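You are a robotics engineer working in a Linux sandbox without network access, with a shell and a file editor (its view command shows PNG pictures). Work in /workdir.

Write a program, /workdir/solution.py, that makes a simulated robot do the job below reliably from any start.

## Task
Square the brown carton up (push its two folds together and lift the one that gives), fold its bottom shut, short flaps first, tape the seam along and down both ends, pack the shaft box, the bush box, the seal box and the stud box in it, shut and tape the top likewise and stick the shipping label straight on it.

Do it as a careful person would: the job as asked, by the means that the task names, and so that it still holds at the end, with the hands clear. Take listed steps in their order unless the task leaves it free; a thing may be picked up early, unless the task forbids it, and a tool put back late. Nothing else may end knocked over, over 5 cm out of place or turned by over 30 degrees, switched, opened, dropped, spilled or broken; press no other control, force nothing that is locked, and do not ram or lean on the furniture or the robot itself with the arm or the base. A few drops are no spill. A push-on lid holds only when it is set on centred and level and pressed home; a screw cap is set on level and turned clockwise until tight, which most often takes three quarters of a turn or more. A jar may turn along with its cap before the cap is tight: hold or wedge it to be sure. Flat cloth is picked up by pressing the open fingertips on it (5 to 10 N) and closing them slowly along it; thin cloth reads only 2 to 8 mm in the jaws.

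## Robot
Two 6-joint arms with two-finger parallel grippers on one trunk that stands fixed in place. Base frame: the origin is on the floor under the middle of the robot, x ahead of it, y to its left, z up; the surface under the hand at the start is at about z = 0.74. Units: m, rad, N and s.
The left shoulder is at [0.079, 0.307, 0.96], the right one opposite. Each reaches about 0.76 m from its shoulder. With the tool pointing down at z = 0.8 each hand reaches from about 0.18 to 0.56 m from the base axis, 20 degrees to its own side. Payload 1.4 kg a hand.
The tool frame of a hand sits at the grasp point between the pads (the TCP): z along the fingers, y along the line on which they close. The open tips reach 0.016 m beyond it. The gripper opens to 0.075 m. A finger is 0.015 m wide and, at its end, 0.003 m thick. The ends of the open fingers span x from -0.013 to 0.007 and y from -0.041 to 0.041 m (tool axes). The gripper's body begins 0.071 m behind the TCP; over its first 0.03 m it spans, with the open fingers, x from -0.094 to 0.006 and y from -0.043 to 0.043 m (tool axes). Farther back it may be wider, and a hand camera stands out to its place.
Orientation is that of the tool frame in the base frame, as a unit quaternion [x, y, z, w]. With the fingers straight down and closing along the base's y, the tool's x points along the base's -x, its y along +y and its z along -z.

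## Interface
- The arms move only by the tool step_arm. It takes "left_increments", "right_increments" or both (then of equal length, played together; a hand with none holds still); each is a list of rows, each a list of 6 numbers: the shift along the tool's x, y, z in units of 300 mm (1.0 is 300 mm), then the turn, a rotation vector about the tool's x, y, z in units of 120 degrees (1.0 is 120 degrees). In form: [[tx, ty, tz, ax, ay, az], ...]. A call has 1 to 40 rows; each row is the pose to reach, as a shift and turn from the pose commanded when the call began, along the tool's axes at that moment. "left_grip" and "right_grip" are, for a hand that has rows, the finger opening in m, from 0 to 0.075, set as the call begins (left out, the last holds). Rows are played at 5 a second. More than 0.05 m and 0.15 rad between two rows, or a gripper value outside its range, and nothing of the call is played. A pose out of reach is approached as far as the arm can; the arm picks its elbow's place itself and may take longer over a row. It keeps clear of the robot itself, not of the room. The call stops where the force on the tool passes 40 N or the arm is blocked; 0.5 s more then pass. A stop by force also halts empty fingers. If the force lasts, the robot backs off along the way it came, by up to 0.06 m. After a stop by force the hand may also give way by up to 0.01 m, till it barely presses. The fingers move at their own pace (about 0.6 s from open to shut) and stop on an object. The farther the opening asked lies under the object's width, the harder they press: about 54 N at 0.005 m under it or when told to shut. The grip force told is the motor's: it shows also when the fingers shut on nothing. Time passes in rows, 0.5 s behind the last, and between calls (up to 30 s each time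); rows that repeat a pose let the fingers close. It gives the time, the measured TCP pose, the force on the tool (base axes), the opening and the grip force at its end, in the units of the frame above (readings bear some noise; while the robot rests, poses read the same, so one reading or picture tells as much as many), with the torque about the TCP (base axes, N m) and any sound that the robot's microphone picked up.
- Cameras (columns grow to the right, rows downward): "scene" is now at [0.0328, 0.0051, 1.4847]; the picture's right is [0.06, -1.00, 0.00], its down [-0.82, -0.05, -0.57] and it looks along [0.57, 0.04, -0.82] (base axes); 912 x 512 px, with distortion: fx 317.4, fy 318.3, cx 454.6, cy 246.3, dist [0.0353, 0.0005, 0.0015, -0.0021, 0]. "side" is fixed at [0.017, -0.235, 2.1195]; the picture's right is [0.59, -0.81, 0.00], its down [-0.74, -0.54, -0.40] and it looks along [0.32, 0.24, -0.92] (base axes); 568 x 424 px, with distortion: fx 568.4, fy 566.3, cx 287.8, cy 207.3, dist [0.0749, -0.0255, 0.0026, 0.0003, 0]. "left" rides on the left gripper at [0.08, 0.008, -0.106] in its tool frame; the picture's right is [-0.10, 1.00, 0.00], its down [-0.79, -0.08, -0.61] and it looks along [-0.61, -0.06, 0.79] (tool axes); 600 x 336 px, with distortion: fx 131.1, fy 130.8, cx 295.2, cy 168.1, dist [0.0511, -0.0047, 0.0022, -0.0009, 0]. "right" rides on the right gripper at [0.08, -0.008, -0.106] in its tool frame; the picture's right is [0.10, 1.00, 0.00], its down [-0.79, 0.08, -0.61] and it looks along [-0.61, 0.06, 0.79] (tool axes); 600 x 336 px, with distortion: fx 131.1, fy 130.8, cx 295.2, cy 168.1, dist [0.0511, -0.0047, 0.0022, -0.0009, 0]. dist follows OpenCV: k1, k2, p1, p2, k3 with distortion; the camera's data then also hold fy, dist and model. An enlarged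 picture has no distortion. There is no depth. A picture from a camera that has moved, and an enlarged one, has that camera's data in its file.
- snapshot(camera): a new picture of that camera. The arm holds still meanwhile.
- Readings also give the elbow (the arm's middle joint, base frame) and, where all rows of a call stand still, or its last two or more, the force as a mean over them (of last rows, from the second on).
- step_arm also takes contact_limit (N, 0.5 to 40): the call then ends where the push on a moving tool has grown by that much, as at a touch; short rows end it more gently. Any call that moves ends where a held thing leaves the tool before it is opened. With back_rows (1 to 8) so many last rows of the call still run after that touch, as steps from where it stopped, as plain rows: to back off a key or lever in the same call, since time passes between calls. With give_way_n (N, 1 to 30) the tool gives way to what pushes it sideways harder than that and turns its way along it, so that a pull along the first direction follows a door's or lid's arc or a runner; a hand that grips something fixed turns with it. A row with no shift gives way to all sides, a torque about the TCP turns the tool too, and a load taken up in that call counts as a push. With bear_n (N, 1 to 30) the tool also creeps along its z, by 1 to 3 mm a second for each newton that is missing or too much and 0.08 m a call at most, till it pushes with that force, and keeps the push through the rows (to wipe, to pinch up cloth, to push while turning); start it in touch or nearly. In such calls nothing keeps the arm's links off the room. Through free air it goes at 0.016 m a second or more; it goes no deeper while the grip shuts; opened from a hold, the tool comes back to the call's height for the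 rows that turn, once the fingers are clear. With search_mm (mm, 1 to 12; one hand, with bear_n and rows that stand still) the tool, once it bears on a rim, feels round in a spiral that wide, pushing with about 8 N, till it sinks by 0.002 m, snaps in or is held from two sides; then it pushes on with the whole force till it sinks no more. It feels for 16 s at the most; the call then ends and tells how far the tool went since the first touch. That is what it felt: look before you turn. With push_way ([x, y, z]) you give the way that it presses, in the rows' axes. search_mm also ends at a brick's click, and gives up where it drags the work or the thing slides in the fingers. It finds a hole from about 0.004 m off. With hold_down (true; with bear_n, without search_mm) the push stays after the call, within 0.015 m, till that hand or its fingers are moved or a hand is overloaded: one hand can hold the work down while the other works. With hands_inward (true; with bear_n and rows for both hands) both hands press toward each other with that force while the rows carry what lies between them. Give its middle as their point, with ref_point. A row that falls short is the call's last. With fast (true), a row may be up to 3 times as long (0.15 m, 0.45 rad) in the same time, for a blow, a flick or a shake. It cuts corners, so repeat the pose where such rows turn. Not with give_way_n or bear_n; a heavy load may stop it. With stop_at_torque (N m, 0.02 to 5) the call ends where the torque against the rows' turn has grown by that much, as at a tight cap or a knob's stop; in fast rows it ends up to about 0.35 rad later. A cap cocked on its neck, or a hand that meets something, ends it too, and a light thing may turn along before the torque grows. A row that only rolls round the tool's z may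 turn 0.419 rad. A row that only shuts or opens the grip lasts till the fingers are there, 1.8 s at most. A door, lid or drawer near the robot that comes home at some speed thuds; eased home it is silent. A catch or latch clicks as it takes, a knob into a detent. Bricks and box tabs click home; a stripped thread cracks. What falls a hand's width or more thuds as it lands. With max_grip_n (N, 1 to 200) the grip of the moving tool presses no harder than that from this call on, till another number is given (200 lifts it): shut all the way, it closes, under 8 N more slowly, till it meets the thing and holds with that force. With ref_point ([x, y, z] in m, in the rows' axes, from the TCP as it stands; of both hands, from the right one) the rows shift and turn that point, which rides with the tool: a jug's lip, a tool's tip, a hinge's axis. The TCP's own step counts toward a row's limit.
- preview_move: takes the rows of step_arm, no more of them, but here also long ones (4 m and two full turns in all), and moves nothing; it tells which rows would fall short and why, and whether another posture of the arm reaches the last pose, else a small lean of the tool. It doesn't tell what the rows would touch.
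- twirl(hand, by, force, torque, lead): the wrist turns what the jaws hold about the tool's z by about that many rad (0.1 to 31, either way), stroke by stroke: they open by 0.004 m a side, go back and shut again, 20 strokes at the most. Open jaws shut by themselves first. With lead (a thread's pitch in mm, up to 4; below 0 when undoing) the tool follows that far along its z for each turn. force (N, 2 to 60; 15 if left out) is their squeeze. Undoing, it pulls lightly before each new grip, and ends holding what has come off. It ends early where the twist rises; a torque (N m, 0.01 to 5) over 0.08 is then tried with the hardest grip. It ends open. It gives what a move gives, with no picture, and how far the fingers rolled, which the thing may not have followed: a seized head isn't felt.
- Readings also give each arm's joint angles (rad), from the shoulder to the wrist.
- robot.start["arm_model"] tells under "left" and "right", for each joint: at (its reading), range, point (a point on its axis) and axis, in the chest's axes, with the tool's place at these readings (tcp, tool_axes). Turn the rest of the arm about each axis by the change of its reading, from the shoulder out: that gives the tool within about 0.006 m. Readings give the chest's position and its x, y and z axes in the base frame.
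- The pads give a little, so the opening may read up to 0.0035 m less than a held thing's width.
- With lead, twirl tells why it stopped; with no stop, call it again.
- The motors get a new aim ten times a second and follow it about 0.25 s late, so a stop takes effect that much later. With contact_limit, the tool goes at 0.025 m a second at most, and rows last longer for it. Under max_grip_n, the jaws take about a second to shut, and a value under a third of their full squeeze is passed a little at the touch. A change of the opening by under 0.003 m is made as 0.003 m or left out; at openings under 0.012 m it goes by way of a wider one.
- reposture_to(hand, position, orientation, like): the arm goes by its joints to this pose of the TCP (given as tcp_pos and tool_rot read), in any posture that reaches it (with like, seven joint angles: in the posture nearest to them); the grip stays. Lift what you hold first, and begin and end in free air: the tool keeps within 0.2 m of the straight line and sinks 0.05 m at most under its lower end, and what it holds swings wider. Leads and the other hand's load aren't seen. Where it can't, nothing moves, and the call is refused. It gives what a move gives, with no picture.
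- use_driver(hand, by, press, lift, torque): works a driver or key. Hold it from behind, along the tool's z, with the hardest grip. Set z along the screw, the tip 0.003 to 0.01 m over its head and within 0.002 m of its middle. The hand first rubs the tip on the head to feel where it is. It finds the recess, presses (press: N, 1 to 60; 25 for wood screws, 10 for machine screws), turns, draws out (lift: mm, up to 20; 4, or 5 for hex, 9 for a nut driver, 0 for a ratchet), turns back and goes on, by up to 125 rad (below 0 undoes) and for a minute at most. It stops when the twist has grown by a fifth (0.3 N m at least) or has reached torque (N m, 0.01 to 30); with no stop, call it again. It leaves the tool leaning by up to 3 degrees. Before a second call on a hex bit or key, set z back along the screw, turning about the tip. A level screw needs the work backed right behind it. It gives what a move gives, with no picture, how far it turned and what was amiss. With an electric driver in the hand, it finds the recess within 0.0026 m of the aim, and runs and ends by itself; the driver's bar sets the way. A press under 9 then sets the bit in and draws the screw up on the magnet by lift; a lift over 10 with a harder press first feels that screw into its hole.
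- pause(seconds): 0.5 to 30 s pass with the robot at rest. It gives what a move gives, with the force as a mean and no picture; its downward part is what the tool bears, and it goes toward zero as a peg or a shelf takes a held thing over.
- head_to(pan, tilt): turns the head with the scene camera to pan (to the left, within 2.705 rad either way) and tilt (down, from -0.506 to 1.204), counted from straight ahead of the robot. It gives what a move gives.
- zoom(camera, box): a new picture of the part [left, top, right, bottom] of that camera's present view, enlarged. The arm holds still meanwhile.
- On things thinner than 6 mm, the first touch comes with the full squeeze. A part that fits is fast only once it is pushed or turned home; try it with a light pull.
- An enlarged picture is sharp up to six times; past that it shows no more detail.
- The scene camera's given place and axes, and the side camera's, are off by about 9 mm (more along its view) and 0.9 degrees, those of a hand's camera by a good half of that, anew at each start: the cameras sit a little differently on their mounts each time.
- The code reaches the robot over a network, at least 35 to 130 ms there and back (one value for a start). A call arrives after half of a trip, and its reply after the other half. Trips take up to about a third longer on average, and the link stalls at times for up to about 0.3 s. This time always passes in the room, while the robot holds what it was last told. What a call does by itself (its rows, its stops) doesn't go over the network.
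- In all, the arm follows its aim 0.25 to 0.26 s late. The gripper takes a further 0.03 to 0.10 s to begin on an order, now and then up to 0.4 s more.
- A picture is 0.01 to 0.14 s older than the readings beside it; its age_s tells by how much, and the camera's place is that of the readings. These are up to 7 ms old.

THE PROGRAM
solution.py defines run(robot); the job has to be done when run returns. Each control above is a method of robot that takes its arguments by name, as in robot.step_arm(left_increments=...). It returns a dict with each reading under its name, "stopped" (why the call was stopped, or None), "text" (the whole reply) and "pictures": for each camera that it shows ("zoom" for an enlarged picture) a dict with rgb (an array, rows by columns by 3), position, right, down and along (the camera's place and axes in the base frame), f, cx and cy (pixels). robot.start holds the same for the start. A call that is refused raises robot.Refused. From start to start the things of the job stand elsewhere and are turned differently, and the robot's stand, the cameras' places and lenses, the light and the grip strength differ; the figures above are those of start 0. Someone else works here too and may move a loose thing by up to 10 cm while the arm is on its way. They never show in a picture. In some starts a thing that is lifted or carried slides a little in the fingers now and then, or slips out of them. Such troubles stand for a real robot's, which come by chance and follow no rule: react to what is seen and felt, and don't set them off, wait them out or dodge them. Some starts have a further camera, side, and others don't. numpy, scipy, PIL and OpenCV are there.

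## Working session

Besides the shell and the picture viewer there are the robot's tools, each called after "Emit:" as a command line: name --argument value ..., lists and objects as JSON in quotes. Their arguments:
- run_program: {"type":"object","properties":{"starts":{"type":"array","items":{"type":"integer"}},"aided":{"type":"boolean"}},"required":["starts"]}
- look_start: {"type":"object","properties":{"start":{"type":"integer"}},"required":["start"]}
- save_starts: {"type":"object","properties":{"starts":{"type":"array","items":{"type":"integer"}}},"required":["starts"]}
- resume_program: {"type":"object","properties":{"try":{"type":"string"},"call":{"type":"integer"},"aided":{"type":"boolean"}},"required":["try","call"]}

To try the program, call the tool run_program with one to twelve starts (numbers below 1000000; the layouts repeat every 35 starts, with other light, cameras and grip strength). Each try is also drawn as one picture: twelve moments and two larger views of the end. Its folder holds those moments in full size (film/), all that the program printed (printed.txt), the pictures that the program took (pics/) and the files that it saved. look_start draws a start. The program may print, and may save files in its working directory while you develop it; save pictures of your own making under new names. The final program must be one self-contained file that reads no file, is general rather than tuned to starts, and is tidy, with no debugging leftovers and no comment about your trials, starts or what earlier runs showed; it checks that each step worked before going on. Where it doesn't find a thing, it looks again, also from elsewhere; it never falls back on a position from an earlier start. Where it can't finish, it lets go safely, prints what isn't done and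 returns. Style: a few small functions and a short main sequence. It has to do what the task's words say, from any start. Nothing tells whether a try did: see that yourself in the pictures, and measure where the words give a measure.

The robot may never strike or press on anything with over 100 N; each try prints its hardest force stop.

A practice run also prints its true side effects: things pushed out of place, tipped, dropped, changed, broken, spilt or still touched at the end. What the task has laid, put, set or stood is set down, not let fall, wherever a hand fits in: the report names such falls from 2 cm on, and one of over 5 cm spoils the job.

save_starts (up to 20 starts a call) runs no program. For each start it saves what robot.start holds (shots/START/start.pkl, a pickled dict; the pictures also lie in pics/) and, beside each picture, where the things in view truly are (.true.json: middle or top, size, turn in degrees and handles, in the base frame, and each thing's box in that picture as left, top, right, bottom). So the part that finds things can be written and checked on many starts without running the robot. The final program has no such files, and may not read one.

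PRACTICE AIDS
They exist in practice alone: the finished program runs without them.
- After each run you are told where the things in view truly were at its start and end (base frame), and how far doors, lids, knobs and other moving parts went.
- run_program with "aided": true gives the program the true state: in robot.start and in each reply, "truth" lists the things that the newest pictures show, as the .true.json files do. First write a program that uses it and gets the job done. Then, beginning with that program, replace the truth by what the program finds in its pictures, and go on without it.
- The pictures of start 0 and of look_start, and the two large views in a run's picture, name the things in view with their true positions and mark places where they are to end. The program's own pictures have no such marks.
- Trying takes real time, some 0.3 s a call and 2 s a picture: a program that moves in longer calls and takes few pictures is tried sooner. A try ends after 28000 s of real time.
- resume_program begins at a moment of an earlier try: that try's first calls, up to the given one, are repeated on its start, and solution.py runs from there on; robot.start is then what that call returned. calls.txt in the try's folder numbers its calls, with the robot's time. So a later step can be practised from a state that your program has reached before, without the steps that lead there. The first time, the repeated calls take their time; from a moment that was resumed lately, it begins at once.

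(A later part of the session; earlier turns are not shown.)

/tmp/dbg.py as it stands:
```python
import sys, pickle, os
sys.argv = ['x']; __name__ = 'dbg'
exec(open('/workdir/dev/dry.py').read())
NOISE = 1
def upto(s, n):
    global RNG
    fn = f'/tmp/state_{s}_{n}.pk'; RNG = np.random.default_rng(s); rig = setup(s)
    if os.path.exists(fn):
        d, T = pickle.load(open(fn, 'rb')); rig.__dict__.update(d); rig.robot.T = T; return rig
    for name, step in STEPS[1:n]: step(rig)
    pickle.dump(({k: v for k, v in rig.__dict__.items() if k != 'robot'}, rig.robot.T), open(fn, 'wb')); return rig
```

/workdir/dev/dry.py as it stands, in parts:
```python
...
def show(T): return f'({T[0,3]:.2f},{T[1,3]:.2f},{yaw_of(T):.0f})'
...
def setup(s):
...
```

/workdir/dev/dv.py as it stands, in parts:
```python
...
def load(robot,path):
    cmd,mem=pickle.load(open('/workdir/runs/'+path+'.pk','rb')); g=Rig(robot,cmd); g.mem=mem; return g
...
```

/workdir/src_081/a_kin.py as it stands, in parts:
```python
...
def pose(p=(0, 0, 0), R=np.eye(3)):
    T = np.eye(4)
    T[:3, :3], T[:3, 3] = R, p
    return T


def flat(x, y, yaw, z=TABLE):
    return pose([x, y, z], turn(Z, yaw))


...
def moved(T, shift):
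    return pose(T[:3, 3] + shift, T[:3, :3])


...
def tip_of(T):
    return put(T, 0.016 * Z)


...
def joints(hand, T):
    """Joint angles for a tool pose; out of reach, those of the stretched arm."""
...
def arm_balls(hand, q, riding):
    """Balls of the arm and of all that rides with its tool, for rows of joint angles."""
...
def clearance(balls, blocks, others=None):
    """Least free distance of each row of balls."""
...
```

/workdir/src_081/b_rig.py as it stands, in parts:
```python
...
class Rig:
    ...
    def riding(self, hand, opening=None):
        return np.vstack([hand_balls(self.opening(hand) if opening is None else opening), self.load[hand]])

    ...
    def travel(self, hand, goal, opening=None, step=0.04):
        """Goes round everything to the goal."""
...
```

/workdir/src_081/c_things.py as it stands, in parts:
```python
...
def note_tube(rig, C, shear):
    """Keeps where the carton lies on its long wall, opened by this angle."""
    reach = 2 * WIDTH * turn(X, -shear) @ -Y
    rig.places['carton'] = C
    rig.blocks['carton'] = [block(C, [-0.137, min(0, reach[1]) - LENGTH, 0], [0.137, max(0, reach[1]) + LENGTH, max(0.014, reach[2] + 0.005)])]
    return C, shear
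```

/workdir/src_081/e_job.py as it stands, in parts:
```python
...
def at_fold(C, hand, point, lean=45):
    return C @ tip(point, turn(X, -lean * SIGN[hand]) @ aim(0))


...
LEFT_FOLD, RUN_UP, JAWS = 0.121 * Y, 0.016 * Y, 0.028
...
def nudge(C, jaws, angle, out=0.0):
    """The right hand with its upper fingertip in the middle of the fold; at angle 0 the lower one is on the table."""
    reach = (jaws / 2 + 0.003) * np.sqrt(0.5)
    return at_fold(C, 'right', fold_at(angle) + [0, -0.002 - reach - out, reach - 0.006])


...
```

View /workdir/v/a.png

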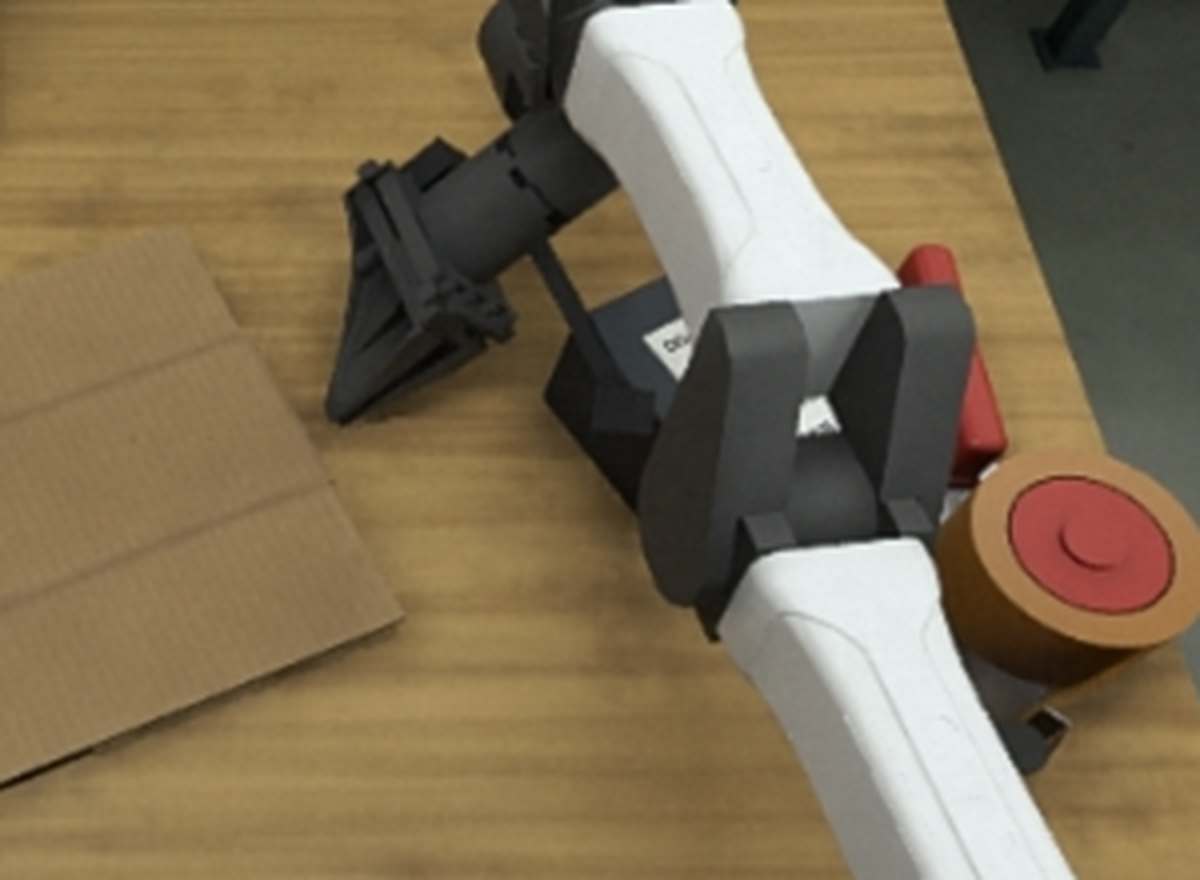

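```bash
cd /workdir && cat dev/lib.py; cat > /tmp/r69.py <<'EOF'
exec(open('/tmp/dbg.py').read())
def state(run, k):
    s = pickle.loads(pickle.load(open(f'/workdir/runs/{run}/steps.pk', 'rb'))[k])
    rig = setup(0); rig.__dict__.update(s); rig.robot.T = dict(rig.told); return rig
rig = state('081_start69', 3)
C = flat(0.393, 0.171, 19) @ pose(RUN_UP)
note_tube(rig, flat(0.393, 0.171, 19), 2)
T = moved(nudge(C, 0.007, 0, 0.03), 0.035*Z)
print(rig.told['right'], joints('right', T), rig.blocks.keys(), show(rig.places['gun']))
rig.travel('left', moved(at_fold(C, 'left', LEFT_FOLD, 38), 0.035*Z), 0)
play = rig.play
def p(rows, *a, **k):
    for i, R in enumerate(rows['right']):
        q = joints('right', R); b = arm_balls('right', q, rig.riding('right'))
        print(i+1, q.round(2), tip_of(R).round(3), {n: round(clearance(b, bl)[0], 3) for n, bl in rig.blocks.items() if n in ('feeder','gun','table','carton')})
    return True
rig.play = p
rig.travel('right', T, 0.007)
EOF
python3 /tmp/r69.py; grep -n 'STOP' runs/081_start69/o.txt; sed -n 226,240p runs/081_start69/calls.txt
```

```text
import glob, json, pickle, sys
import numpy as np
from PIL import Image
for f in sorted(glob.glob('/workdir/src/*.py')):
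    if 'e_job' in f and 'survey' not in globals(): survey=None
    exec(open(f).read())
np.set_printoptions(precision=3, suppress=True, linewidth=200)
log=print
def pic(f):
    c=json.load(open(f[:-4]+'.json')); c['rgb']=np.array(Image.open(f).convert('RGB')); return c
class Fake(Rig):
    def __init__(s):
        s.blocks={}; s.places={}; s.load={h:np.zeros((0,4)) for h in HANDS}; s.now={'left_opening':0.075,'right_opening':0.075}
[[-0.568  0.819  0.08   0.2  ]
 [ 0.811  0.574 -0.114 -0.63 ]
 [-0.139  0.    -0.99   1.   ]
 [ 0.     0.     0.     1.   ]] [ 0.138  1.534  0.24   1.558  0.767 -0.271] dict_keys(['table', 'leaflet', 'carton', 'feeder', 'shaft box', 'gun', 'bush box', 'stud box', 'seal box']) (0.43,-0.48,180)
1 [-1.09  0.44  1.23  1.36  0.09 -0.17] [ 0.237 -0.623  0.976] {'table': np.float64(0.247), 'carton': np.float64(0.408), 'feeder': np.float64(0.3), 'gun': np.float64(0.199)}
2 [-1.02  0.49  1.19  1.36  0.14 -0.15] [ 0.273 -0.611  0.968] {'table': np.float64(0.238), 'carton': np.float64(0.404), 'feeder': np.float64(0.27), 'gun': np.float64(0.182)}
3 [-0.95  0.54  1.15  1.37  0.2  -0.13] [ 0.307 -0.595  0.96 ] {'table': np.float64(0.229), 'carton': np.float64(0.399), 'feeder': np.float64(0.24), 'gun': np.float64(0.171)}
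4 [-0.89  0.59  1.11  1.37  0.26 -0.1 ] [ 0.34  -0.576  0.952] {'table': np.float64(0.214), 'carton': np.float64(0.393), 'feeder': np.float64(0.211), 'gun': np.float64(0.158)}
5 [-0.82  0.64  1.08  1.38  0.32 -0.08] [ 0.37  -0.554  0.944] {'table': np.float64(0.198), 'carton': np.float64(0.387), 'feeder': np.float64(0.184), 'gun': np.float64(0.14)}
6 [-0.75  0.69  1.04  1.38  0.37 -0.06] [ 0.399 -0.528  0.937] {'table': np.float64(0.184), 'carton': np.float64(0.38), 'feeder': np.float64(0.16), 'gun': np.float64(0.125)}
7 [-0.68  0.75  1.    1.38  0.43 -0.03] [ 0.425 -0.5    0.93 ] {'table': np.float64(0.173), 'carton': np.float64(0.373), 'feeder': np.float64(0.141), 'gun': np.float64(0.115)}
8 [-0.61  0.8   0.96  1.39  0.49 -0.01] [ 0.448 -0.47   0.923] {'table': np.float64(0.164), 'carton': np.float64(0.359), 'feeder': np.float64(0.121), 'gun': np.float64(0.106)}
9 [-0.55  0.85  0.92  1.39  0.55  0.01] [ 0.469 -0.437  0.916] {'table': np.float64(0.155), 'carton': np.float64(0.336), 'feeder': np.float64(0.093), 'gun': np.float64(0.097)}
10 [-0.48  0.9   0.88  1.4   0.61  0.04] [ 0.486 -0.403  0.91 ] {'table': np.float64(0.146), 'carton': np.float64(0.311), 'feeder': np.float64(0.074), 'gun': np.float64(0.09)}
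11 [-0.41  0.95  0.85  1.4   0.66  0.06] [ 0.5   -0.367  0.904] {'table': np.float64(0.138), 'carton': np.float64(0.286), 'feeder': np.float64(0.061), 'gun': np.float64(0.093)}
12 [-0.34  1.    0.81  1.41  0.72  0.08] [ 0.511 -0.33   0.898] {'table': np.float64(0.13), 'carton': np.float64(0.259), 'feeder': np.float64(0.053), 'gun': np.float64(0.109)}
13 [-0.28  1.05  0.77  1.41  0.78  0.1 ] [ 0.518 -0.293  0.892] {'table': np.float64(0.123), 'carton': np.float64(0.23), 'feeder': np.float64(0.046), 'gun': np.float64(0.117)}
14 [-0.21  1.11  0.73  1.42  0.84  0.13] [ 0.522 -0.255  0.886] {'table': np.float64(0.115), 'carton': np.float64(0.196), 'feeder': np.float64(0.038), 'gun': np.float64(0.126)}
15 [-0.14  1.16  0.69  1.42  0.89  0.15] [ 0.523 -0.217  0.881] {'table': np.float64(0.108), 'carton': np.float64(0.163), 'feeder': np.float64(0.031), 'gun': np.float64(0.147)}
16 [-0.07  1.21  0.65  1.43  0.95  0.17] [ 0.52  -0.179  0.875] {'table': np.float64(0.102), 'carton': np.float64(0.13), 'feeder': np.float64(0.032), 'gun': np.float64(0.173)}
17 [-0.    1.26  0.62  1.43  1.01  0.2 ] [ 0.514 -0.143  0.87 ] {'table': np.float64(0.096), 'carton': np.float64(0.101), 'feeder': np.float64(0.043), 'gun': np.float64(0.183)}
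18 [0.06 1.31 0.58 1.44 1.07 0.22] [ 0.505 -0.106  0.865] {'table': np.float64(0.09), 'carton': np.float64(0.079), 'feeder': np.float64(0.055), 'gun': np.float64(0.197)}
19 [0.13 1.36 0.54 1.44 1.13 0.24] [ 0.493 -0.072  0.86 ] {'table': np.float64(0.077), 'carton': np.float64(0.069), 'feeder': np.float64(0.067), 'gun': np.float64(0.198)}
20 [0.2  1.41 0.5  1.45 1.18 0.27] [ 0.478 -0.038  0.855] {'table': np.float64(0.065), 'carton': np.float64(0.055), 'feeder': np.float64(0.067), 'gun': np.float64(0.199)}
21 [0.2  1.41 0.5  1.45 1.18 0.27] [ 0.478 -0.038  0.855] {'table': np.float64(0.065), 'carton': np.float64(0.055), 'feeder': np.float64(0.067), 'gun': np.float64(0.199)}
22 [0.19 1.42 0.49 1.45 1.11 0.18] [ 0.479 -0.049  0.841] {'table': np.float64(0.061), 'carton': np.float64(0.049), 'feeder': np.float64(0.066), 'gun': np.float64(0.198)}
23 [0.18 1.42 0.49 1.44 1.04 0.09] [ 0.48  -0.062  0.827] {'table': np.float64(0.051), 'carton': np.float64(0.037), 'feeder': np.float64(0.066), 'gun': np.float64(0.196)}
24 [0.17 1.42 0.48 1.44 0.98 0.  ] [ 0.483 -0.075  0.814] {'table': np.float64(0.038), 'carton': np.float64(0.024), 'feeder': np.float64(0.059), 'gun': np.float64(0.195)}
25 [ 0.16  1.42  0.47  1.44  0.91 -0.09] [ 0.486 -0.089  0.801] {'table': np.float64(0.027), 'carton': np.float64(0.015), 'feeder': np.float64(0.046), 'gun': np.float64(0.193)}
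26 [ 0.15  1.42  0.47  1.43  0.84 -0.17] [ 0.489 -0.105  0.789] {'table': np.float64(0.017), 'carton': np.float64(0.022), 'feeder': np.float64(0.034), 'gun': np.float64(0.192)}
27 [ 0.14  1.42  0.46  1.43  0.77 -0.26] [ 0.493 -0.121  0.778] {'table': np.float64(0.008), 'carton': np.float64(0.039), 'feeder': np.float64(0.022), 'gun': np.float64(0.183)}
28 [ 0.14  1.42  0.46  1.43  0.77 -0.26] [ 0.493 -0.121  0.778] {'table': np.float64(0.008), 'carton': np.float64(0.039), 'feeder': np.float64(0.022), 'gun': np.float64(0.183)}
189:  STOP 230 stopped in row 25 (right hand): the force on the tool passed its limit at 40 N (the readings are fro []
190:  STOP 232 stopped in row 5 (right hand): the force on the tool passed its limit at 40 N (the readings are from []
191:  STOP 234 stopped in row 4 (right hand): the force on the tool passed its limit at 40 N (the readings are from []
209:  STOP 237 stopped in row 4 (right hand): the force on the tool passed its limit at 40 N (the readings are from []
226 362.2 s zoom
227 362.4 s zoom
228 362.5 s zoom
229 365.9 s step_arm
230 372.0 s step_arm
231 372.8 s reposture_to
232 374.4 s step_arm
233 375.2 s reposture_to
234 376.5 s step_arm
235 376.5 s snapshot
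236 378.1 s step_arm
237 379.9 s step_arm
238 380.7 s reposture_to
239 383.8 s step_arm
240 384.6 s reposture_to
```

```bash
cd /workdir && for s in 53 40 47 42 69 48 35 56 61 44 41 39; do echo "== $s"; grep -h 'STOP' runs/081_start$s/o.txt | while read a n rest; do who=$(awk -v n=$n '$1==n{print $3}' runs/081_start$s/t.txt); echo "  $n $who ${rest:0:130}"; done | head -14; done; grep -c 'VISION BAD' runs/081_*/o.txt; grep -h 'VISION BAD' runs/081_*/o.txt | awk '{print $3,($3=="flap"?$4:"")}' | sort | uniq -c
```

```text
== 53
  348 insist<roll<tape_left_end None ['row 7 (row 7: the arm would meet the other arm; short by 0.004 m and 0.0 rad)']
  349 insist<roll<tape_left_end None ['row 1 (row 1: the arm would meet the other arm; short by 0.009 m and 0.035 rad)']
  351  None ['row 1 (row 1: the arm would meet the other arm; short by 0.008 m and 0.017 rad)']
  352 insist<roll<tape_left_end None ['row 1 (row 1: the arm would meet the other arm; short by 0.006 m and 0.052 rad)']
  353 insist<roll<tape_left_end None ['row 1 (row 1: the arm would meet the other arm; short by 0.007 m and 0.052 rad)']
== 40
  527  stopped in row 1 (left hand): the arm was blocked (forearm on something outside); the commanded pose []
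  633 track<bend<bend_long_flaps None ['row 1 (row 1: the arm would meet the other arm; short by 0.006 m and 0.052 rad)']
  634 track<bend<bend_long_flaps None ['row 1 (row 1: the arm would meet the other arm; short by 0.016 m and 0.087 rad)']
  636  None ['row 1 (row 1: the arm would meet the other arm; short by 0.012 m and 0.07 rad)']
  637 track<bend<bend_long_flaps None ['row 1 (row 1: the arm would meet the other arm; short by 0.008 m and 0.052 rad)']
  638 track<bend<bend_long_flaps None ['row 2 (row 2: the arm would meet the other arm; short by 0.013 m and 0.105 rad)']
  640  stopped in row 3 (right hand): the arm was blocked (hand on something outside); the commanded pose i ['row 2 (row 2: the arm would
== 47
== 42
  700 travel<drag<slide_shut None ['row 26 (row 26: the arm would meet the other arm; short by 0.004 m and 0.0 rad)']
  702 travel<drag<slide_shut None ['row 2 (row 2: the arm would meet the other arm; short by 0.004 m and 0.017 rad)']
  704 travel<drag<slide_shut None ['row 2 (row 2: the arm would meet the other arm; short by 0.004 m and 0.017 rad)']
== 69
  230 travel<meet_folds<crack_open stopped in row 25 (right hand): the force on the tool passed its limit at 40 N (the readings are fro []
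  232 travel<meet_folds<crack_open stopped in row 5 (right hand): the force on the tool passed its limit at 40 N (the readings are from []
  234 travel<meet_folds<crack_open stopped in row 4 (right hand): the force on the tool passed its limit at 40 N (the readings are from []
  237 shift<withdraw<let_go stopped in row 4 (right hand): the force on the tool passed its limit at 40 N (the readings are from []
== 48
== 35
== 56
  513 track<lower_box<persist stopped in row 2 (left hand): the arm was blocked; the commanded pose is now the measured one []
== 61
  362 travel<turn_over<upend stopped in row 23 (right hand): the arm was blocked (forearm on something outside); the commanded po []
  364 travel<turn_over<upend stopped in row 3 (right hand): the arm was blocked (forearm on something outside); the commanded pos []
  366 travel<turn_over<upend stopped in row 3 (right hand): the arm was blocked (forearm on something outside); the commanded pos []
== 44
  408 travel<lower_box<persist stopped in row 6 (left hand): the held thing left the tool; the commanded pose is now the measured o []
== 41
  774 track<stick_label<_run_code None ["row 39 (row 39: the arm would meet the robot's body; short by 0.007 m and 0.017 rad)"]
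  775 track<stick_label<_run_code None ["row 1 (row 1: the arm would meet the robot's body; short by 0.01 m and 0.017 rad)"]
  778 track<stick_label<_run_code None ["row 27 (row 27: the arm would meet the robot's body; short by 0.01 m and 0.017 rad)"]
  779 track<stick_label<_run_code None ["row 1 (row 1: the arm would meet the robot's body; short by 0.01 m and 0.017 rad)"]
  782 track<stick_label<_run_code None ["row 1 (row 1: the arm would meet the robot's body; short by 0.008 m and 0.052 rad)"]
  783 track<stick_label<_run_code None ["row 1 (row 1: the arm would meet the robot's body; short by 0.01 m and 0.052 rad)"]
  789  None ['row 28 (row 28: the arm would meet the other arm; short by 0.006 m and 0.0 rad)']
  791 stick_label<_run_code<_run_module_as_main None ['row 1 (row 1: the arm would meet the other arm; short by 0.006 m and 0.0 rad)']
== 39
  200 grip<swing_to<fold_long_flaps None ["row 1 (row 1: the arm can't take that pose from this posture; short by 0.0 m and 0.07 rad)"]
runs/081_start35/o.txt:1
runs/081_start39/o.txt:9
runs/081_start40/o.txt:7
runs/081_start41/o.txt:13
runs/081_start42/o.txt:9
runs/081_start44/o.txt:13
runs/081_start47/o.txt:1
runs/081_start48/o.txt:2
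runs/081_start53/o.txt:11
runs/081_start56/o.txt:22
runs/081_start61/o.txt:1
runs/081_start69/o.txt:3
      1 flap far
     20 flap left
     20 flap near
      1 flap right
      7 gun 
     19 laid 
     16 moved 
      7 top 
      1 tube 
```

```bash
cd /workdir && for s in 53 40 47 42 69 48 35 56 61 44 41 39; do grep -v '   match' runs/081_start$s/o.txt | grep -B2 'VISION BAD \(gun\|top\)' | cut -c1-170 | sed "s/^/$s: /"; done | head -70; for s in 53 40 42 48 56 61 44 41 39; do echo "== $s"; grep -h '^seam\|^taped [0-9]\|NOT CUT' runs/081_start$s/o.txt | cut -c1-40 | tr '\n' ';'; echo; done
```

```text
53:   VISION trouble the gun is not to be seen as it should be
53: gun (0.422 -0.036 -44) 36 off None
53:   VISION BAD gun 727
53: has_moved gun True 64
53: gun (0.381 -0.016 -47) 0 off [ 67.  -92.4 -45.    0.5]
53:   VISION BAD gun 731
42: carton top shut (0.516 0.089 -73) 0.792 88 off [-5.8  2.4  0.   0.7] {'near': 1, 'far': 1, 'left': 99, 'right': 60} []
42: carton top shut (0.307 0.081 -112) 0.796 88 off [ 8.9 40.   0.   1.6] {'near': 1, 'far': 1, 'left': 99, 'right': 60} []
42:   VISION BAD top shut 658
42:   VISION trouble the carton is not to be seen as it should be
42: carton top shut (0.592 -0.031 -86) 0.792 88 off None {'near': -1, 'far': -1, 'left': 99, 'right': 60} [99, 60, 1, 1]
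42:   VISION BAD top shut 686
56: carton top shut (0.558 -0.054 -56) 0.792 89 off [-1.2 -0.8  0.  -1. ] {'near': 1, 'right': 60, 'far': -1, 'left': 101} []
56: carton top shut (0.427 0.046 -16) 0.792 88 off [ 61.4 -13.8   0.   -1.5] {'near': -1, 'right': 60, 'far': 1, 'left': 101} []
56:   VISION BAD top shut 659
56: carton top shut (0.431 0.052 -11) 0.792 88 off [ 79.1 -18.9   0.   -1.5] {'near': -2, 'right': 60, 'far': -1, 'left': 101} []
56:   VISION BAD top shut 672
56: carton top shut (0.438 0.045 -9) 0.792 88 off [ 75.6 -11.7   0.   -1.4] {'near': -1, 'right': 60, 'far': -1, 'left': 101} []
56:   VISION BAD top shut 685
56: carton top shut (0.422 0.076 -0) 0.792 88 off [73.5  0.8  0.  -0.5] {'near': -1, 'right': 60, 'far': -2, 'left': 101} []
56:   VISION BAD top shut 698
56: --
56: == 17 putting the tape gun back: call 737 t 1190 cpu 81 real 5473
56: carton top shut (0.422 0.075 0) 0.792 88 off [71.3  2.5  0.  -0.5] {'near': 0, 'right': 56, 'far': -1, 'left': 101} []
56:   VISION BAD top shut 741
56: --
56: has_moved gun False 3
56: gun (0.302 0.044 -46) 20 off [-33.6  -7.8  80.   -4. ]
56:   VISION BAD gun 760
56: --
56:   VISION trouble the gun is not to be seen as it should be
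56: gun (0.234 0.123 -64) 32 off None
56:   VISION BAD gun 789
44:   VISION trouble the gun is not to be seen as it should be
44: gun (0.430 -0.041 -41) 39 off None
44:   VISION BAD gun 715
44: has_moved gun True 93
44: gun (0.381 0.021 -8) 0 off [  32.2 -120.2    0.     0.5]
44:   VISION BAD gun 721
39: has_moved gun False 1
39: gun (0.348 0.024 -30) 5 off [-7.1  0.3 25.   1. ]
39:   VISION BAD gun 657
== 53
seam 11 0;taped 1 1 bbf=90 bw=92 fbf=90 lbf=94 lw=;
== 40
seam 12 0;taped 2 1 bbf=90 bw=92 fbf=90 lbf=93 lw=;seam 14 1;taped 2 2 bbf=90 btf=90 bw=92 fbf=90 ftf;
== 42
seam 8 0;taped 0 1 bbf=90 bw=92 fbf=90 lbf=94 lw=;
== 48
seam 13 0;taped 2 1 bbf=90 bw=92 fbf=89 lbf=92 lw=;
== 56
seam 13 0;taped 2 1 bbf=90 bw=91 fbf=90 lbf=97 lw=;
== 61
seam 10 0;taped 1 1 bbf=90 bw=92 fbf=90 lbf=96 lw=;
== 44
seam 13 0;taped 0 1 bbf=90 bw=92 fbf=90 lbf=98 lw=;
== 41
seam 13 0;taped 1 1 bbf=90 bw=92 fbf=90 lbf=100 lw;seam 13 1;taped 2 2 bbf=90 btf=90 bw=92 fbf=90 ftf;
== 39
seam 13 0;taped 1 1 bbf=90 bw=91 fbf=91 lbf=102 lw;
```

```bash
cd /workdir && grep -v '   match' runs/081_start40/o.txt | awk '/^== 15 /{p=1} /^== 16/{p=0} p' | cut -c1-200; grep -v '   match' runs/081_start41/o.txt | awk '/^== 15 /{p=1} /^== 16/{p=0} p' | cut -c1-200 | grep -v roller
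```

```text
== 15 taping the top: call 646 t 1007 cpu 69 real 4699
gun (0.373 -0.634 73) 0 off [-0.6 -0.7  0.   0. ]
has_moved gun False 1
carton top ajar (0.505 0.052 67) 0.792 88 off [-0.9 -0.2  0.  -0.9] {'near': 53, 'far': 53, 'left': 96, 'right': 89} [84, 91, 54, 54]
hold -0.0031024232429586987 [-0.542  0.394 -8.833] bbf=90 btf=87 bw=92 fbf=90 ftf=87 lbf=90 ltf=96 lw=88 rbf=90 rtf=89
held (0.505 0.054 67) off [-3.1 -1.   0.  -0.4]
roll (-0.16, 0.03, -3) (0, 0) true [-10, -151, 29] read [1, -162, 33] box [2, -2] est [   1. -162.   33.] pull [ 0.   0.  -0.2] 
   roller 0.75 [-12.  -7.  -7.]
   roller off [-1.  1.]
roll (-0.163, -0.064, -3) (0, 0) true [0, -161, -50] read [12, -171, -49] box [2, -2] est [   2. -165.  -58.] pull [ 0.2 -0.  -0.6] 
roll (-0.163, -0.064, -3) (0, 0) true [-2, -162, -53] read [10, -171, -51] box [2, -2] est [   0. -165.  -60.] pull [ 0.5 -0.  -0.9] 
roll (-0.1365, -0.064, -3) (7, 0) true [-8, -136, -65] read [7, -135, -63] box [3, 3] est [  -3. -129.  -72.] pull [ 0.3  0.2 -0.1] rip
roll (-0.1365, np.float64(-0.07674613943821607), -3) (7, 0) true [-7, -137, -65] read [8, -134, -64] box [3, 3] est [   0. -136.  -77.] pull [0.2 0.  0. ] rip
roll (-0.1365, -0.04, -3) (7, 0) true [-9, -135, -36] read [7, -134, -33] box [3, 3] est [  -1. -135.  -47.] pull [-0.4  0.2  0.9] ripsnap, rip
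roll (-0.1365, -0.016, -3) (7, 0) true [-9, -135, -10] read [7, -134, -7] box [3, 3] est [  -1. -136.  -20.] pull [-0.6  0.1  1.3] snap, riprip
roll (-0.1365, 0.028, -3) (0, 0) true [0, -125, 46] read [11, -134, 48] box [3, 3] est [   3. -136.   35.] pull [-0.6 -0.   0.8] p, ripriprip
roll (-0.1365, 0.028, -3) (0, 0) true [0, -125, 46] read [10, -136, 49] box [3, 3] est [   2. -138.   35.] pull [-0.4 -0.1  0.1] p, ripriprip
roll (-0.1365, 0.028, -3) (0, 0) true [-3, -125, 44] read [11, -135, 47] box [3, 3] est [   3. -137.   33.] pull [-0.6 -0.2 -0.2] p, ripriprip
   roller 0.77 [-3. -2. -2.]
   roller off [-0.  2.]
roll (-0.109, 0.028, -3) (0, 0) true [-4, -100, 36] read [8, -111, 39] box [3, 3] est [  -3. -112.   22.] pull [-0.5  0.   0.3] p, ripriprip
roll (-0.109, 0.028, -3) (0, 0) true [-5, -100, 40] read [9, -110, 43] box [3, 3] est [  -2. -111.   26.] pull [-0.3  0.2  0.4] p, ripriprip
roll (-0.109, 0.0125, -3) (0, -7) true [-14, -85, 11] read [-1, -93, 10] box [3, 3] est [-12. -94.  -7.] pull [ 2.6 -0.7 -1.6] p, ripriprip
roll (-0.109, 0.0125, -3) (0, -7) true [1, -100, 10] read [15, -109, 10] box [3, 3] est [   3. -107.   12.] pull [ 1.9 -0.7  0.3] ripripriprip
   roller 0.79 [-8.  0. -4.]
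   roller off [-2.  1.]
roll (-0.08, 0.0125, -6) (0, -7) true [7, -98, 10] read [19, -105, 11] box [3, 3] est [  4. -96.  10.] pull [0.6 0.2 1. ] ripripriprip
roll (-0.05, 0.0125, -10) (0, -7) true [2, -53, 11] read [17, -62, 11] box [3, 3] est [  2. -53.  10.] pull [-0.1  0.4  0.5] priprip, rip
roll (-0.02, 0.0125, -15) (0, -7) true [1, -23, 11] read [15, -28, 11] box [3, 3] est [  1. -20.  10.] pull [-0.2  0.4  0.1] prip, riprip
hold -0.004088571825793443 [ -0.838  -0.303 -12.927] bbf=90 btf=90 fbf=90 ftf=90 lbf=90 ltf=96 lw=88 rbf=90 rtf=90
held (0.502 0.058 67) off [-3.1 -2.6  0.  -0.7]
   roller 0.77 [ 0. -1.  0.]
   roller off [-2.  0.]
roll (0.02, 0.0125, -28) (0, -7) true [2, 14, 11] read [17, 7, 12] box [4, -2] est [ 1. 15. 12.] pull [-1.5  1.1  1. ] p, ripriprip
   roller 0.77 [-0. -1. -0.]
   roller off [-1.  2.]
roll (0.05, 0.0125, -40) (0, -7) true [1, 43, 12] read [17, 40, 13] box [4, -2] est [ 0. 47. 12.] pull [-2.2  1.7  0.5] priprip, rip
   roller 0.0 [25. -9. 15.]
roll (0.08, 0.0125, -48) (0, -7) true [-3, 75, 11] read [14, 71, 13] box [4, -2] est [-2. 78. 12.] pull [-1.4  1.4 -0.5] prip, riprip
roll (0.09, 0.0125, -48) (0, -7) true [-1, 86, 11] read [16, 82, 14] box [4, -2] est [-1. 90. 12.] pull [-1.1  1.2 -0.2] p, ripriprip
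roll (0.09, 0.0125, -48) (0, -7) true [-1, 86, 11] read [16, 82, 14] box [4, -2] est [-0. 90. 13.] pull [-1.   1.2 -0.1] p, ripriprip
   roller 0.39 [ 1. 32.  0.]
roll (0.113, 0.0125, -48) (0, -7) true [1, 108, 10] read [18, 105, 14] box [4, -2] est [  1. 112.  13.] pull [-1.7  1.7  0.5] ripripriprip
seam 14 1
roll (0.152, 0.018, -48) (0, 0) true [-2, 159, 1] read [14, 152, 8] box [4, -2] est [ -2. 160.   7.] pull [-1.7  1.2  1. ] ripripriprip
roll (0.152, 0.018, -48) (0, 0) true [1, 156, 9] read [17, 148, 17] box [4, -2] est [  0. 156.  16.] pull [-1.6  0.9  1. ] ripripriprip
roll (0.152, 0.018, -48) (0, 0) true [-1, 154, 10] read [17, 147, 17] box [4, -2] est [ -0. 155.  16.] pull [-1.4  0.5  1. ] ripripriprip
roll (0.15, -0.013, -48) (0, 0) true [4, 152, -13] read [21, 142, -5] box [4, -2] est [  4. 150.  -6.] pull [-1.2  0.4  0.4] ripripriprip
roll (0.15, -0.013, -48) (0, 0) true [4, 150, -14] read [20, 142, -8] box [4, -2] est [  3. 150.  -9.] pull [-1.3  0.3  0.2] ripripriprip
roll (0.15, -0.013, -48) (0, 0) true [1, 150, -19] read [16, 142, -11] box [4, -2] est [ -0. 149. -12.] pull [-1.   0.2 -0. ] ripripriprip
roll (0.1365, -0.013, -48) (-7, 0) true [-7, 135, -19] read [12, 117, -9] box [4, -2] est [ -5. 125. -10.] pull [ 2.4 -1.9 -2.4] ripripriprip
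roll (0.1365, np.float64(-0.010222710277809965), -48) (-7, 0) true [-2, 134, -24] read [19, 117, -14] box [4, -2] est [  1. 136. -15.] pull [ 0.3  1.2 -0.8] ripripriprip
roll (0.1365, -0.04, -48) (-7, 0) true [3, 134, -42] read [23, 117, -32] box [4, -2] est [  6. 136. -33.] pull [-0.1  0.1 -0.9] rip
roll (0.1365, -0.04, -48) (-7, 0) true [1, 135, -46] read [21, 116, -36] box [4, -2] est [  3. 136. -37.] pull [-0.6  0.2 -0.8] rip
roll (0.1365, -0.064, -48) (-7, 0) true [-2, 134, -72] read [19, 116, -62] box [4, -2] est [  1. 136. -63.] pull [-0.7  0.  -0.8] ripsnap, rip
roll (0.1365, -0.064, -20) (-5, 0) true [13, 145, -46] read [39, 124, -41] box [4, -2] est [ 21. 144. -42.] pull [-3.   0.1 -0.4] nap, ripsnap
roll (0.15, -0.06, -25) (0, 0) true [2, 150, -55] read [30, 137, -49] box [4, -2] est [ 12. 156. -50.] pull [-1.8 -0.1  0.7] nap, ripsnap
roll (0.165, -0.055, -25) (0, 0) true [-8, 156, -62] read [18, 143, -56] box [2, -1] est [  1. 162. -57.] pull [-3.9  0.7  2.5] nap, ripsnap
roll (0.17, 0.04, -35) (0, 0) true [-10, 156, 38] read [17, 145, 45] box [2, -1] est [ -1. 164.  44.] pull [-3.4  0.9  2.1] nap, ripsnap
taped 2 2 bbf=90 btf=90 bw=92 fbf=90 ftf=90 lbf=90 ltf=96 lw=88 rbf=90 rtf=90
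carton top shut (0.501 0.057 67) 0.792 88 off [-2.2 -1.8  0.  -0.7] {'near': 90, 'far': 90, 'left': 96, 'right': 90} []
taped share 1.0 {'near': 90.2, 'far': 90.3, 'left': 96.5, 'right': 90.0}
== 15 taping the top: call 656 t 1036 cpu 71 real 4733
gun (0.371 -0.500 -171) 0 off [ 1.4 -1.3  0.  -0.5]
has_moved gun False 2
carton top ajar (0.438 -0.037 52) 0.792 88 off [ 1.2  0.   0.  -1.3] {'near': 53, 'left': 99, 'far': 52, 'right': 89} [97, 93, 54, 53]
hold -0.002109607198771482 [-0.397  0.455 -9.049] bbf=90 btf=90 bw=92 fbf=90 ftf=90 lbf=90 ltf=99 lw=88 rbf=90 rtf=89
held (0.439 -0.035 52) off [-0.7 -1.   0.  -0.9]
roll (-0.16, 0.03, -3) (0, 0) true [-6, -140, 29] read [3, -163, 37] box [1, 0] est [   3. -163.   37.] pull [ 0.2 -0.1 -0.8] 
roll (-0.163, -0.064, -3) (0, 0) true [0, -158, -55] read [8, -181, -49] box [1, 0] est [   1. -164.  -64.] pull [-0.3  0.1  0.2] 
roll (-0.1365, -0.064, -3) (7, 0) true [-8, -139, -57] read [7, -149, -50] box [1, 0] est [  -0. -132.  -66.] pull [-0.7  0.1  0.7] rip
roll (-0.1365, np.float64(-0.06848258944830676), -3) (7, 0) true [-9, -137, -57] read [6, -149, -50] box [1, 0] est [   0. -136.  -68.] pull [-0.7 -0.   0.6] rip
roll (-0.1365, -0.04, -3) (7, 0) true [-7, -137, -32] read [7, -149, -24] box [1, 0] est [   1. -136.  -43.] pull [-1.6  0.1  1.5] ripsnap, rip
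roll (-0.1365, -0.016, -3) (7, 0) true [-8, -137, -5] read [7, -150, 2] box [1, 0] est [   1. -137.  -17.] pull [-1.9  0.   1.7] snap, riprip
roll (-0.1365, 0.028, -3) (0, 0) true [-5, -127, 38] read [6, -150, 46] box [1, 0] est [  -0. -138.   27.] pull [-1.9  0.1  1.8] p, ripriprip
roll (-0.109, 0.028, -3) (0, 0) true [-3, -103, 42] read [10, -124, 50] box [1, 0] est [  -0. -111.   31.] pull [-1.3  0.2  1.3] p, ripriprip
roll (-0.109, 0.0125, -3) (0, -7) true [-20, -86, 11] read [-8, -106, 13] box [1, 0] est [-18. -93.  -7.] pull [ 5.  -0.6 -4. ] p, ripriprip
roll (-0.109, 0.0125, -3) (0, -7) true [4, -106, 10] read [19, -127, 16] box [1, 0] est [   7. -111.   15.] pull [ 2.4 -0.6  1.6] ripripriprip
roll (-0.08, 0.0125, -6) (0, -7) true [9, -94, 11] read [23, -114, 19] box [1, 0] est [  6. -93.  16.] pull [-0.3  0.3  2.1] ripripriprip
roll (-0.05, 0.0125, -10) (0, -7) true [8, -59, 10] read [20, -76, 20] box [1, 0] est [  3. -55.  17.] pull [-2.   0.7  1.3] ripripriprip
roll (-0.02, 0.0125, -15) (0, -7) true [10, -29, 11] read [21, -44, 23] box [1, 0] est [  4. -23.  19.] pull [-4.7  1.3  2.1] ripripriprip
hold -0.0031330998231185706 [ -1.124  -0.175 -12.921] bbf=90 btf=90 fbf=90 ftf=90 lbf=90 ltf=99 lw=88 rbf=90 rtf=90
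held (0.440 -0.034 52) off [-1.2 -2.3  0.  -1.1]
roll (0.02, 0.0125, -28) (0, -7) true [9, -5, 11] read [18, -12, 27] box [3, 0] est [ 2.  8. 24.] pull [-8.5  3.4  3.1] ripripriprip
roll (0.05, 0.0125, -40) (0, -7) true [6, 18, 10] read [12, 18, 27] box [3, 0] est [-5. 34. 26.] pull [-9.   5.6  1.6] ripripriprip
roll (0.08, 0.0125, -48) (0, -7) true [3, 49, 10] read [11, 55, 27] box [3, 0] est [-6. 71. 26.] pull [-8.9  6.3  0. ] ripripriprip
roll (0.09, 0.0125, -48) (0, -7) true [7, 64, 10] read [12, 69, 27] box [3, 0] est [-4. 85. 26.] pull [-8.3  6.4 -0.3] ripripriprip
roll (0.09, 0.0125, -48) (0, -7) true [3, 73, 10] read [10, 77, 29] box [3, 0] est [-5. 91. 15.] pull [-5.7  4.9 -1.6] ripripriprip
roll (0.113, 0.0125, -48) (0, -7) true [7, 113, 11] read [13, 119, 29] box [3, 0] est [  1. 118.  18.] pull [-4.9  4.1 -0.5] ripripriprip
roll (0.113, 0.0125, -48) (0, -7) true [7, 113, 11] read [12, 118, 29] box [3, 0] est [  1. 117.  18.] pull [-4.4  3.5 -0.4] ripripriprip
seam 13 1
roll (0.152, 0.018, -48) (0, 0) true [-6, 172, -21] read [2, 168, 5] box [3, 0] est [ -9. 168.  -6.] pull [-2.8  1.7  1. ] ripripriprip
roll (0.152, 0.018, -48) (0, 0) true [2, 163, -8] read [7, 158, 18] box [3, 0] est [ -5. 157.   7.] pull [-2.2  1.1  1.7] ripripriprip
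roll (0.152, 0.018, -48) (0, 0) true [4, 160, -1] read [11, 155, 26] box [3, 0] est [ -1. 155.  15.] pull [-2.1  0.9  2. ] ripripriprip
roll (0.15, -0.013, -48) (0, 0) true [8, 155, -23] read [13, 153, 2] box [3, 0] est [  1. 153.  -9.] pull [-1.   0.1  0.9] ripripriprip
roll (0.15, -0.013, -48) (0, 0) true [7, 154, -27] read [13, 150, 0] box [3, 0] est [  1. 149. -12.] pull [-1.4  0.3  0.9] ripripriprip
roll (0.1365, -0.013, -48) (-7, 0) true [1, 135, -29] read [5, 125, -2] box [3, 0] est [ -6. 124. -13.] pull [ 1.3 -1.4 -0.7] ripripriprip
roll (0.1365, np.float64(-0.011960348682542699), -48) (-7, 0) true [8, 135, -35] read [14, 124, -7] box [3, 0] est [  2. 135. -17.] pull [-1.1  1.3  1.3] ripripriprip
roll (0.1365, -0.04, -48) (-7, 0) true [13, 135, -52] read [16, 124, -25] box [3, 0] est [  4. 135. -35.] pull [-1.7  0.3  1.3] rip
roll (0.1365, -0.04, -48) (-7, 0) true [9, 136, -54] read [16, 124, -26] box [3, 0] est [  4. 135. -36.] pull [-2.5  0.4  1.4] ripsnap, rip
roll (0.1365, -0.064, -48) (-7, 0) true [9, 136, -73] read [15, 124, -46] box [3, 0] est [  3. 135. -56.] pull [-1.6 -0.5  0. ] ripsnap, rip
roll (0.1365, -0.064, -48) (-7, 0) true [11, 137, -74] read [15, 125, -46] box [3, 0] est [  4. 136. -57.] pull [-1.1 -0.3 -1. ] ripsnap, rip
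roll (0.1365, -0.064, -20) (-5, 0) true [18, 149, -41] read [39, 129, -23] box [3, 0] est [ 27. 140. -33.] pull [-1.5  0.1 -2.9] ripsnap, rip
roll (0.15, -0.06, -25) (0, 0) true [5, 161, -61] read [26, 148, -40] box [3, 0] est [ 14. 159. -50.] pull [-3.1  0.2  1.8] ripsnap, rip
roll (0.165, -0.055, -25) (0, 0) true [-7, 168, -68] read [13, 154, -47] box [1, 1] est [  1. 165. -57.] pull [-4.9  0.6  3.4] ripsnap, rip
roll (0.17, 0.04, -35) (0, 0) true [-11, 159, 23] read [6, 149, 48] box [1, 1] est [ -6. 159.  38.] pull [-4.6  1.2  3.4] nap, ripsnap
taped 2 2 bbf=90 btf=90 bw=92 fbf=90 ftf=90 lbf=90 ltf=99 lw=88 rbf=90 rtf=90
carton top shut (0.437 -0.037 52) 0.792 88 off [1.  0.6 0.  0. ] {'near': 90, 'left': 99, 'far': 90, 'right': 90} []
taped share 1.0 {'near': 90.2, 'left': 98.9, 'far': 90.3, 'right': 90.0}
```

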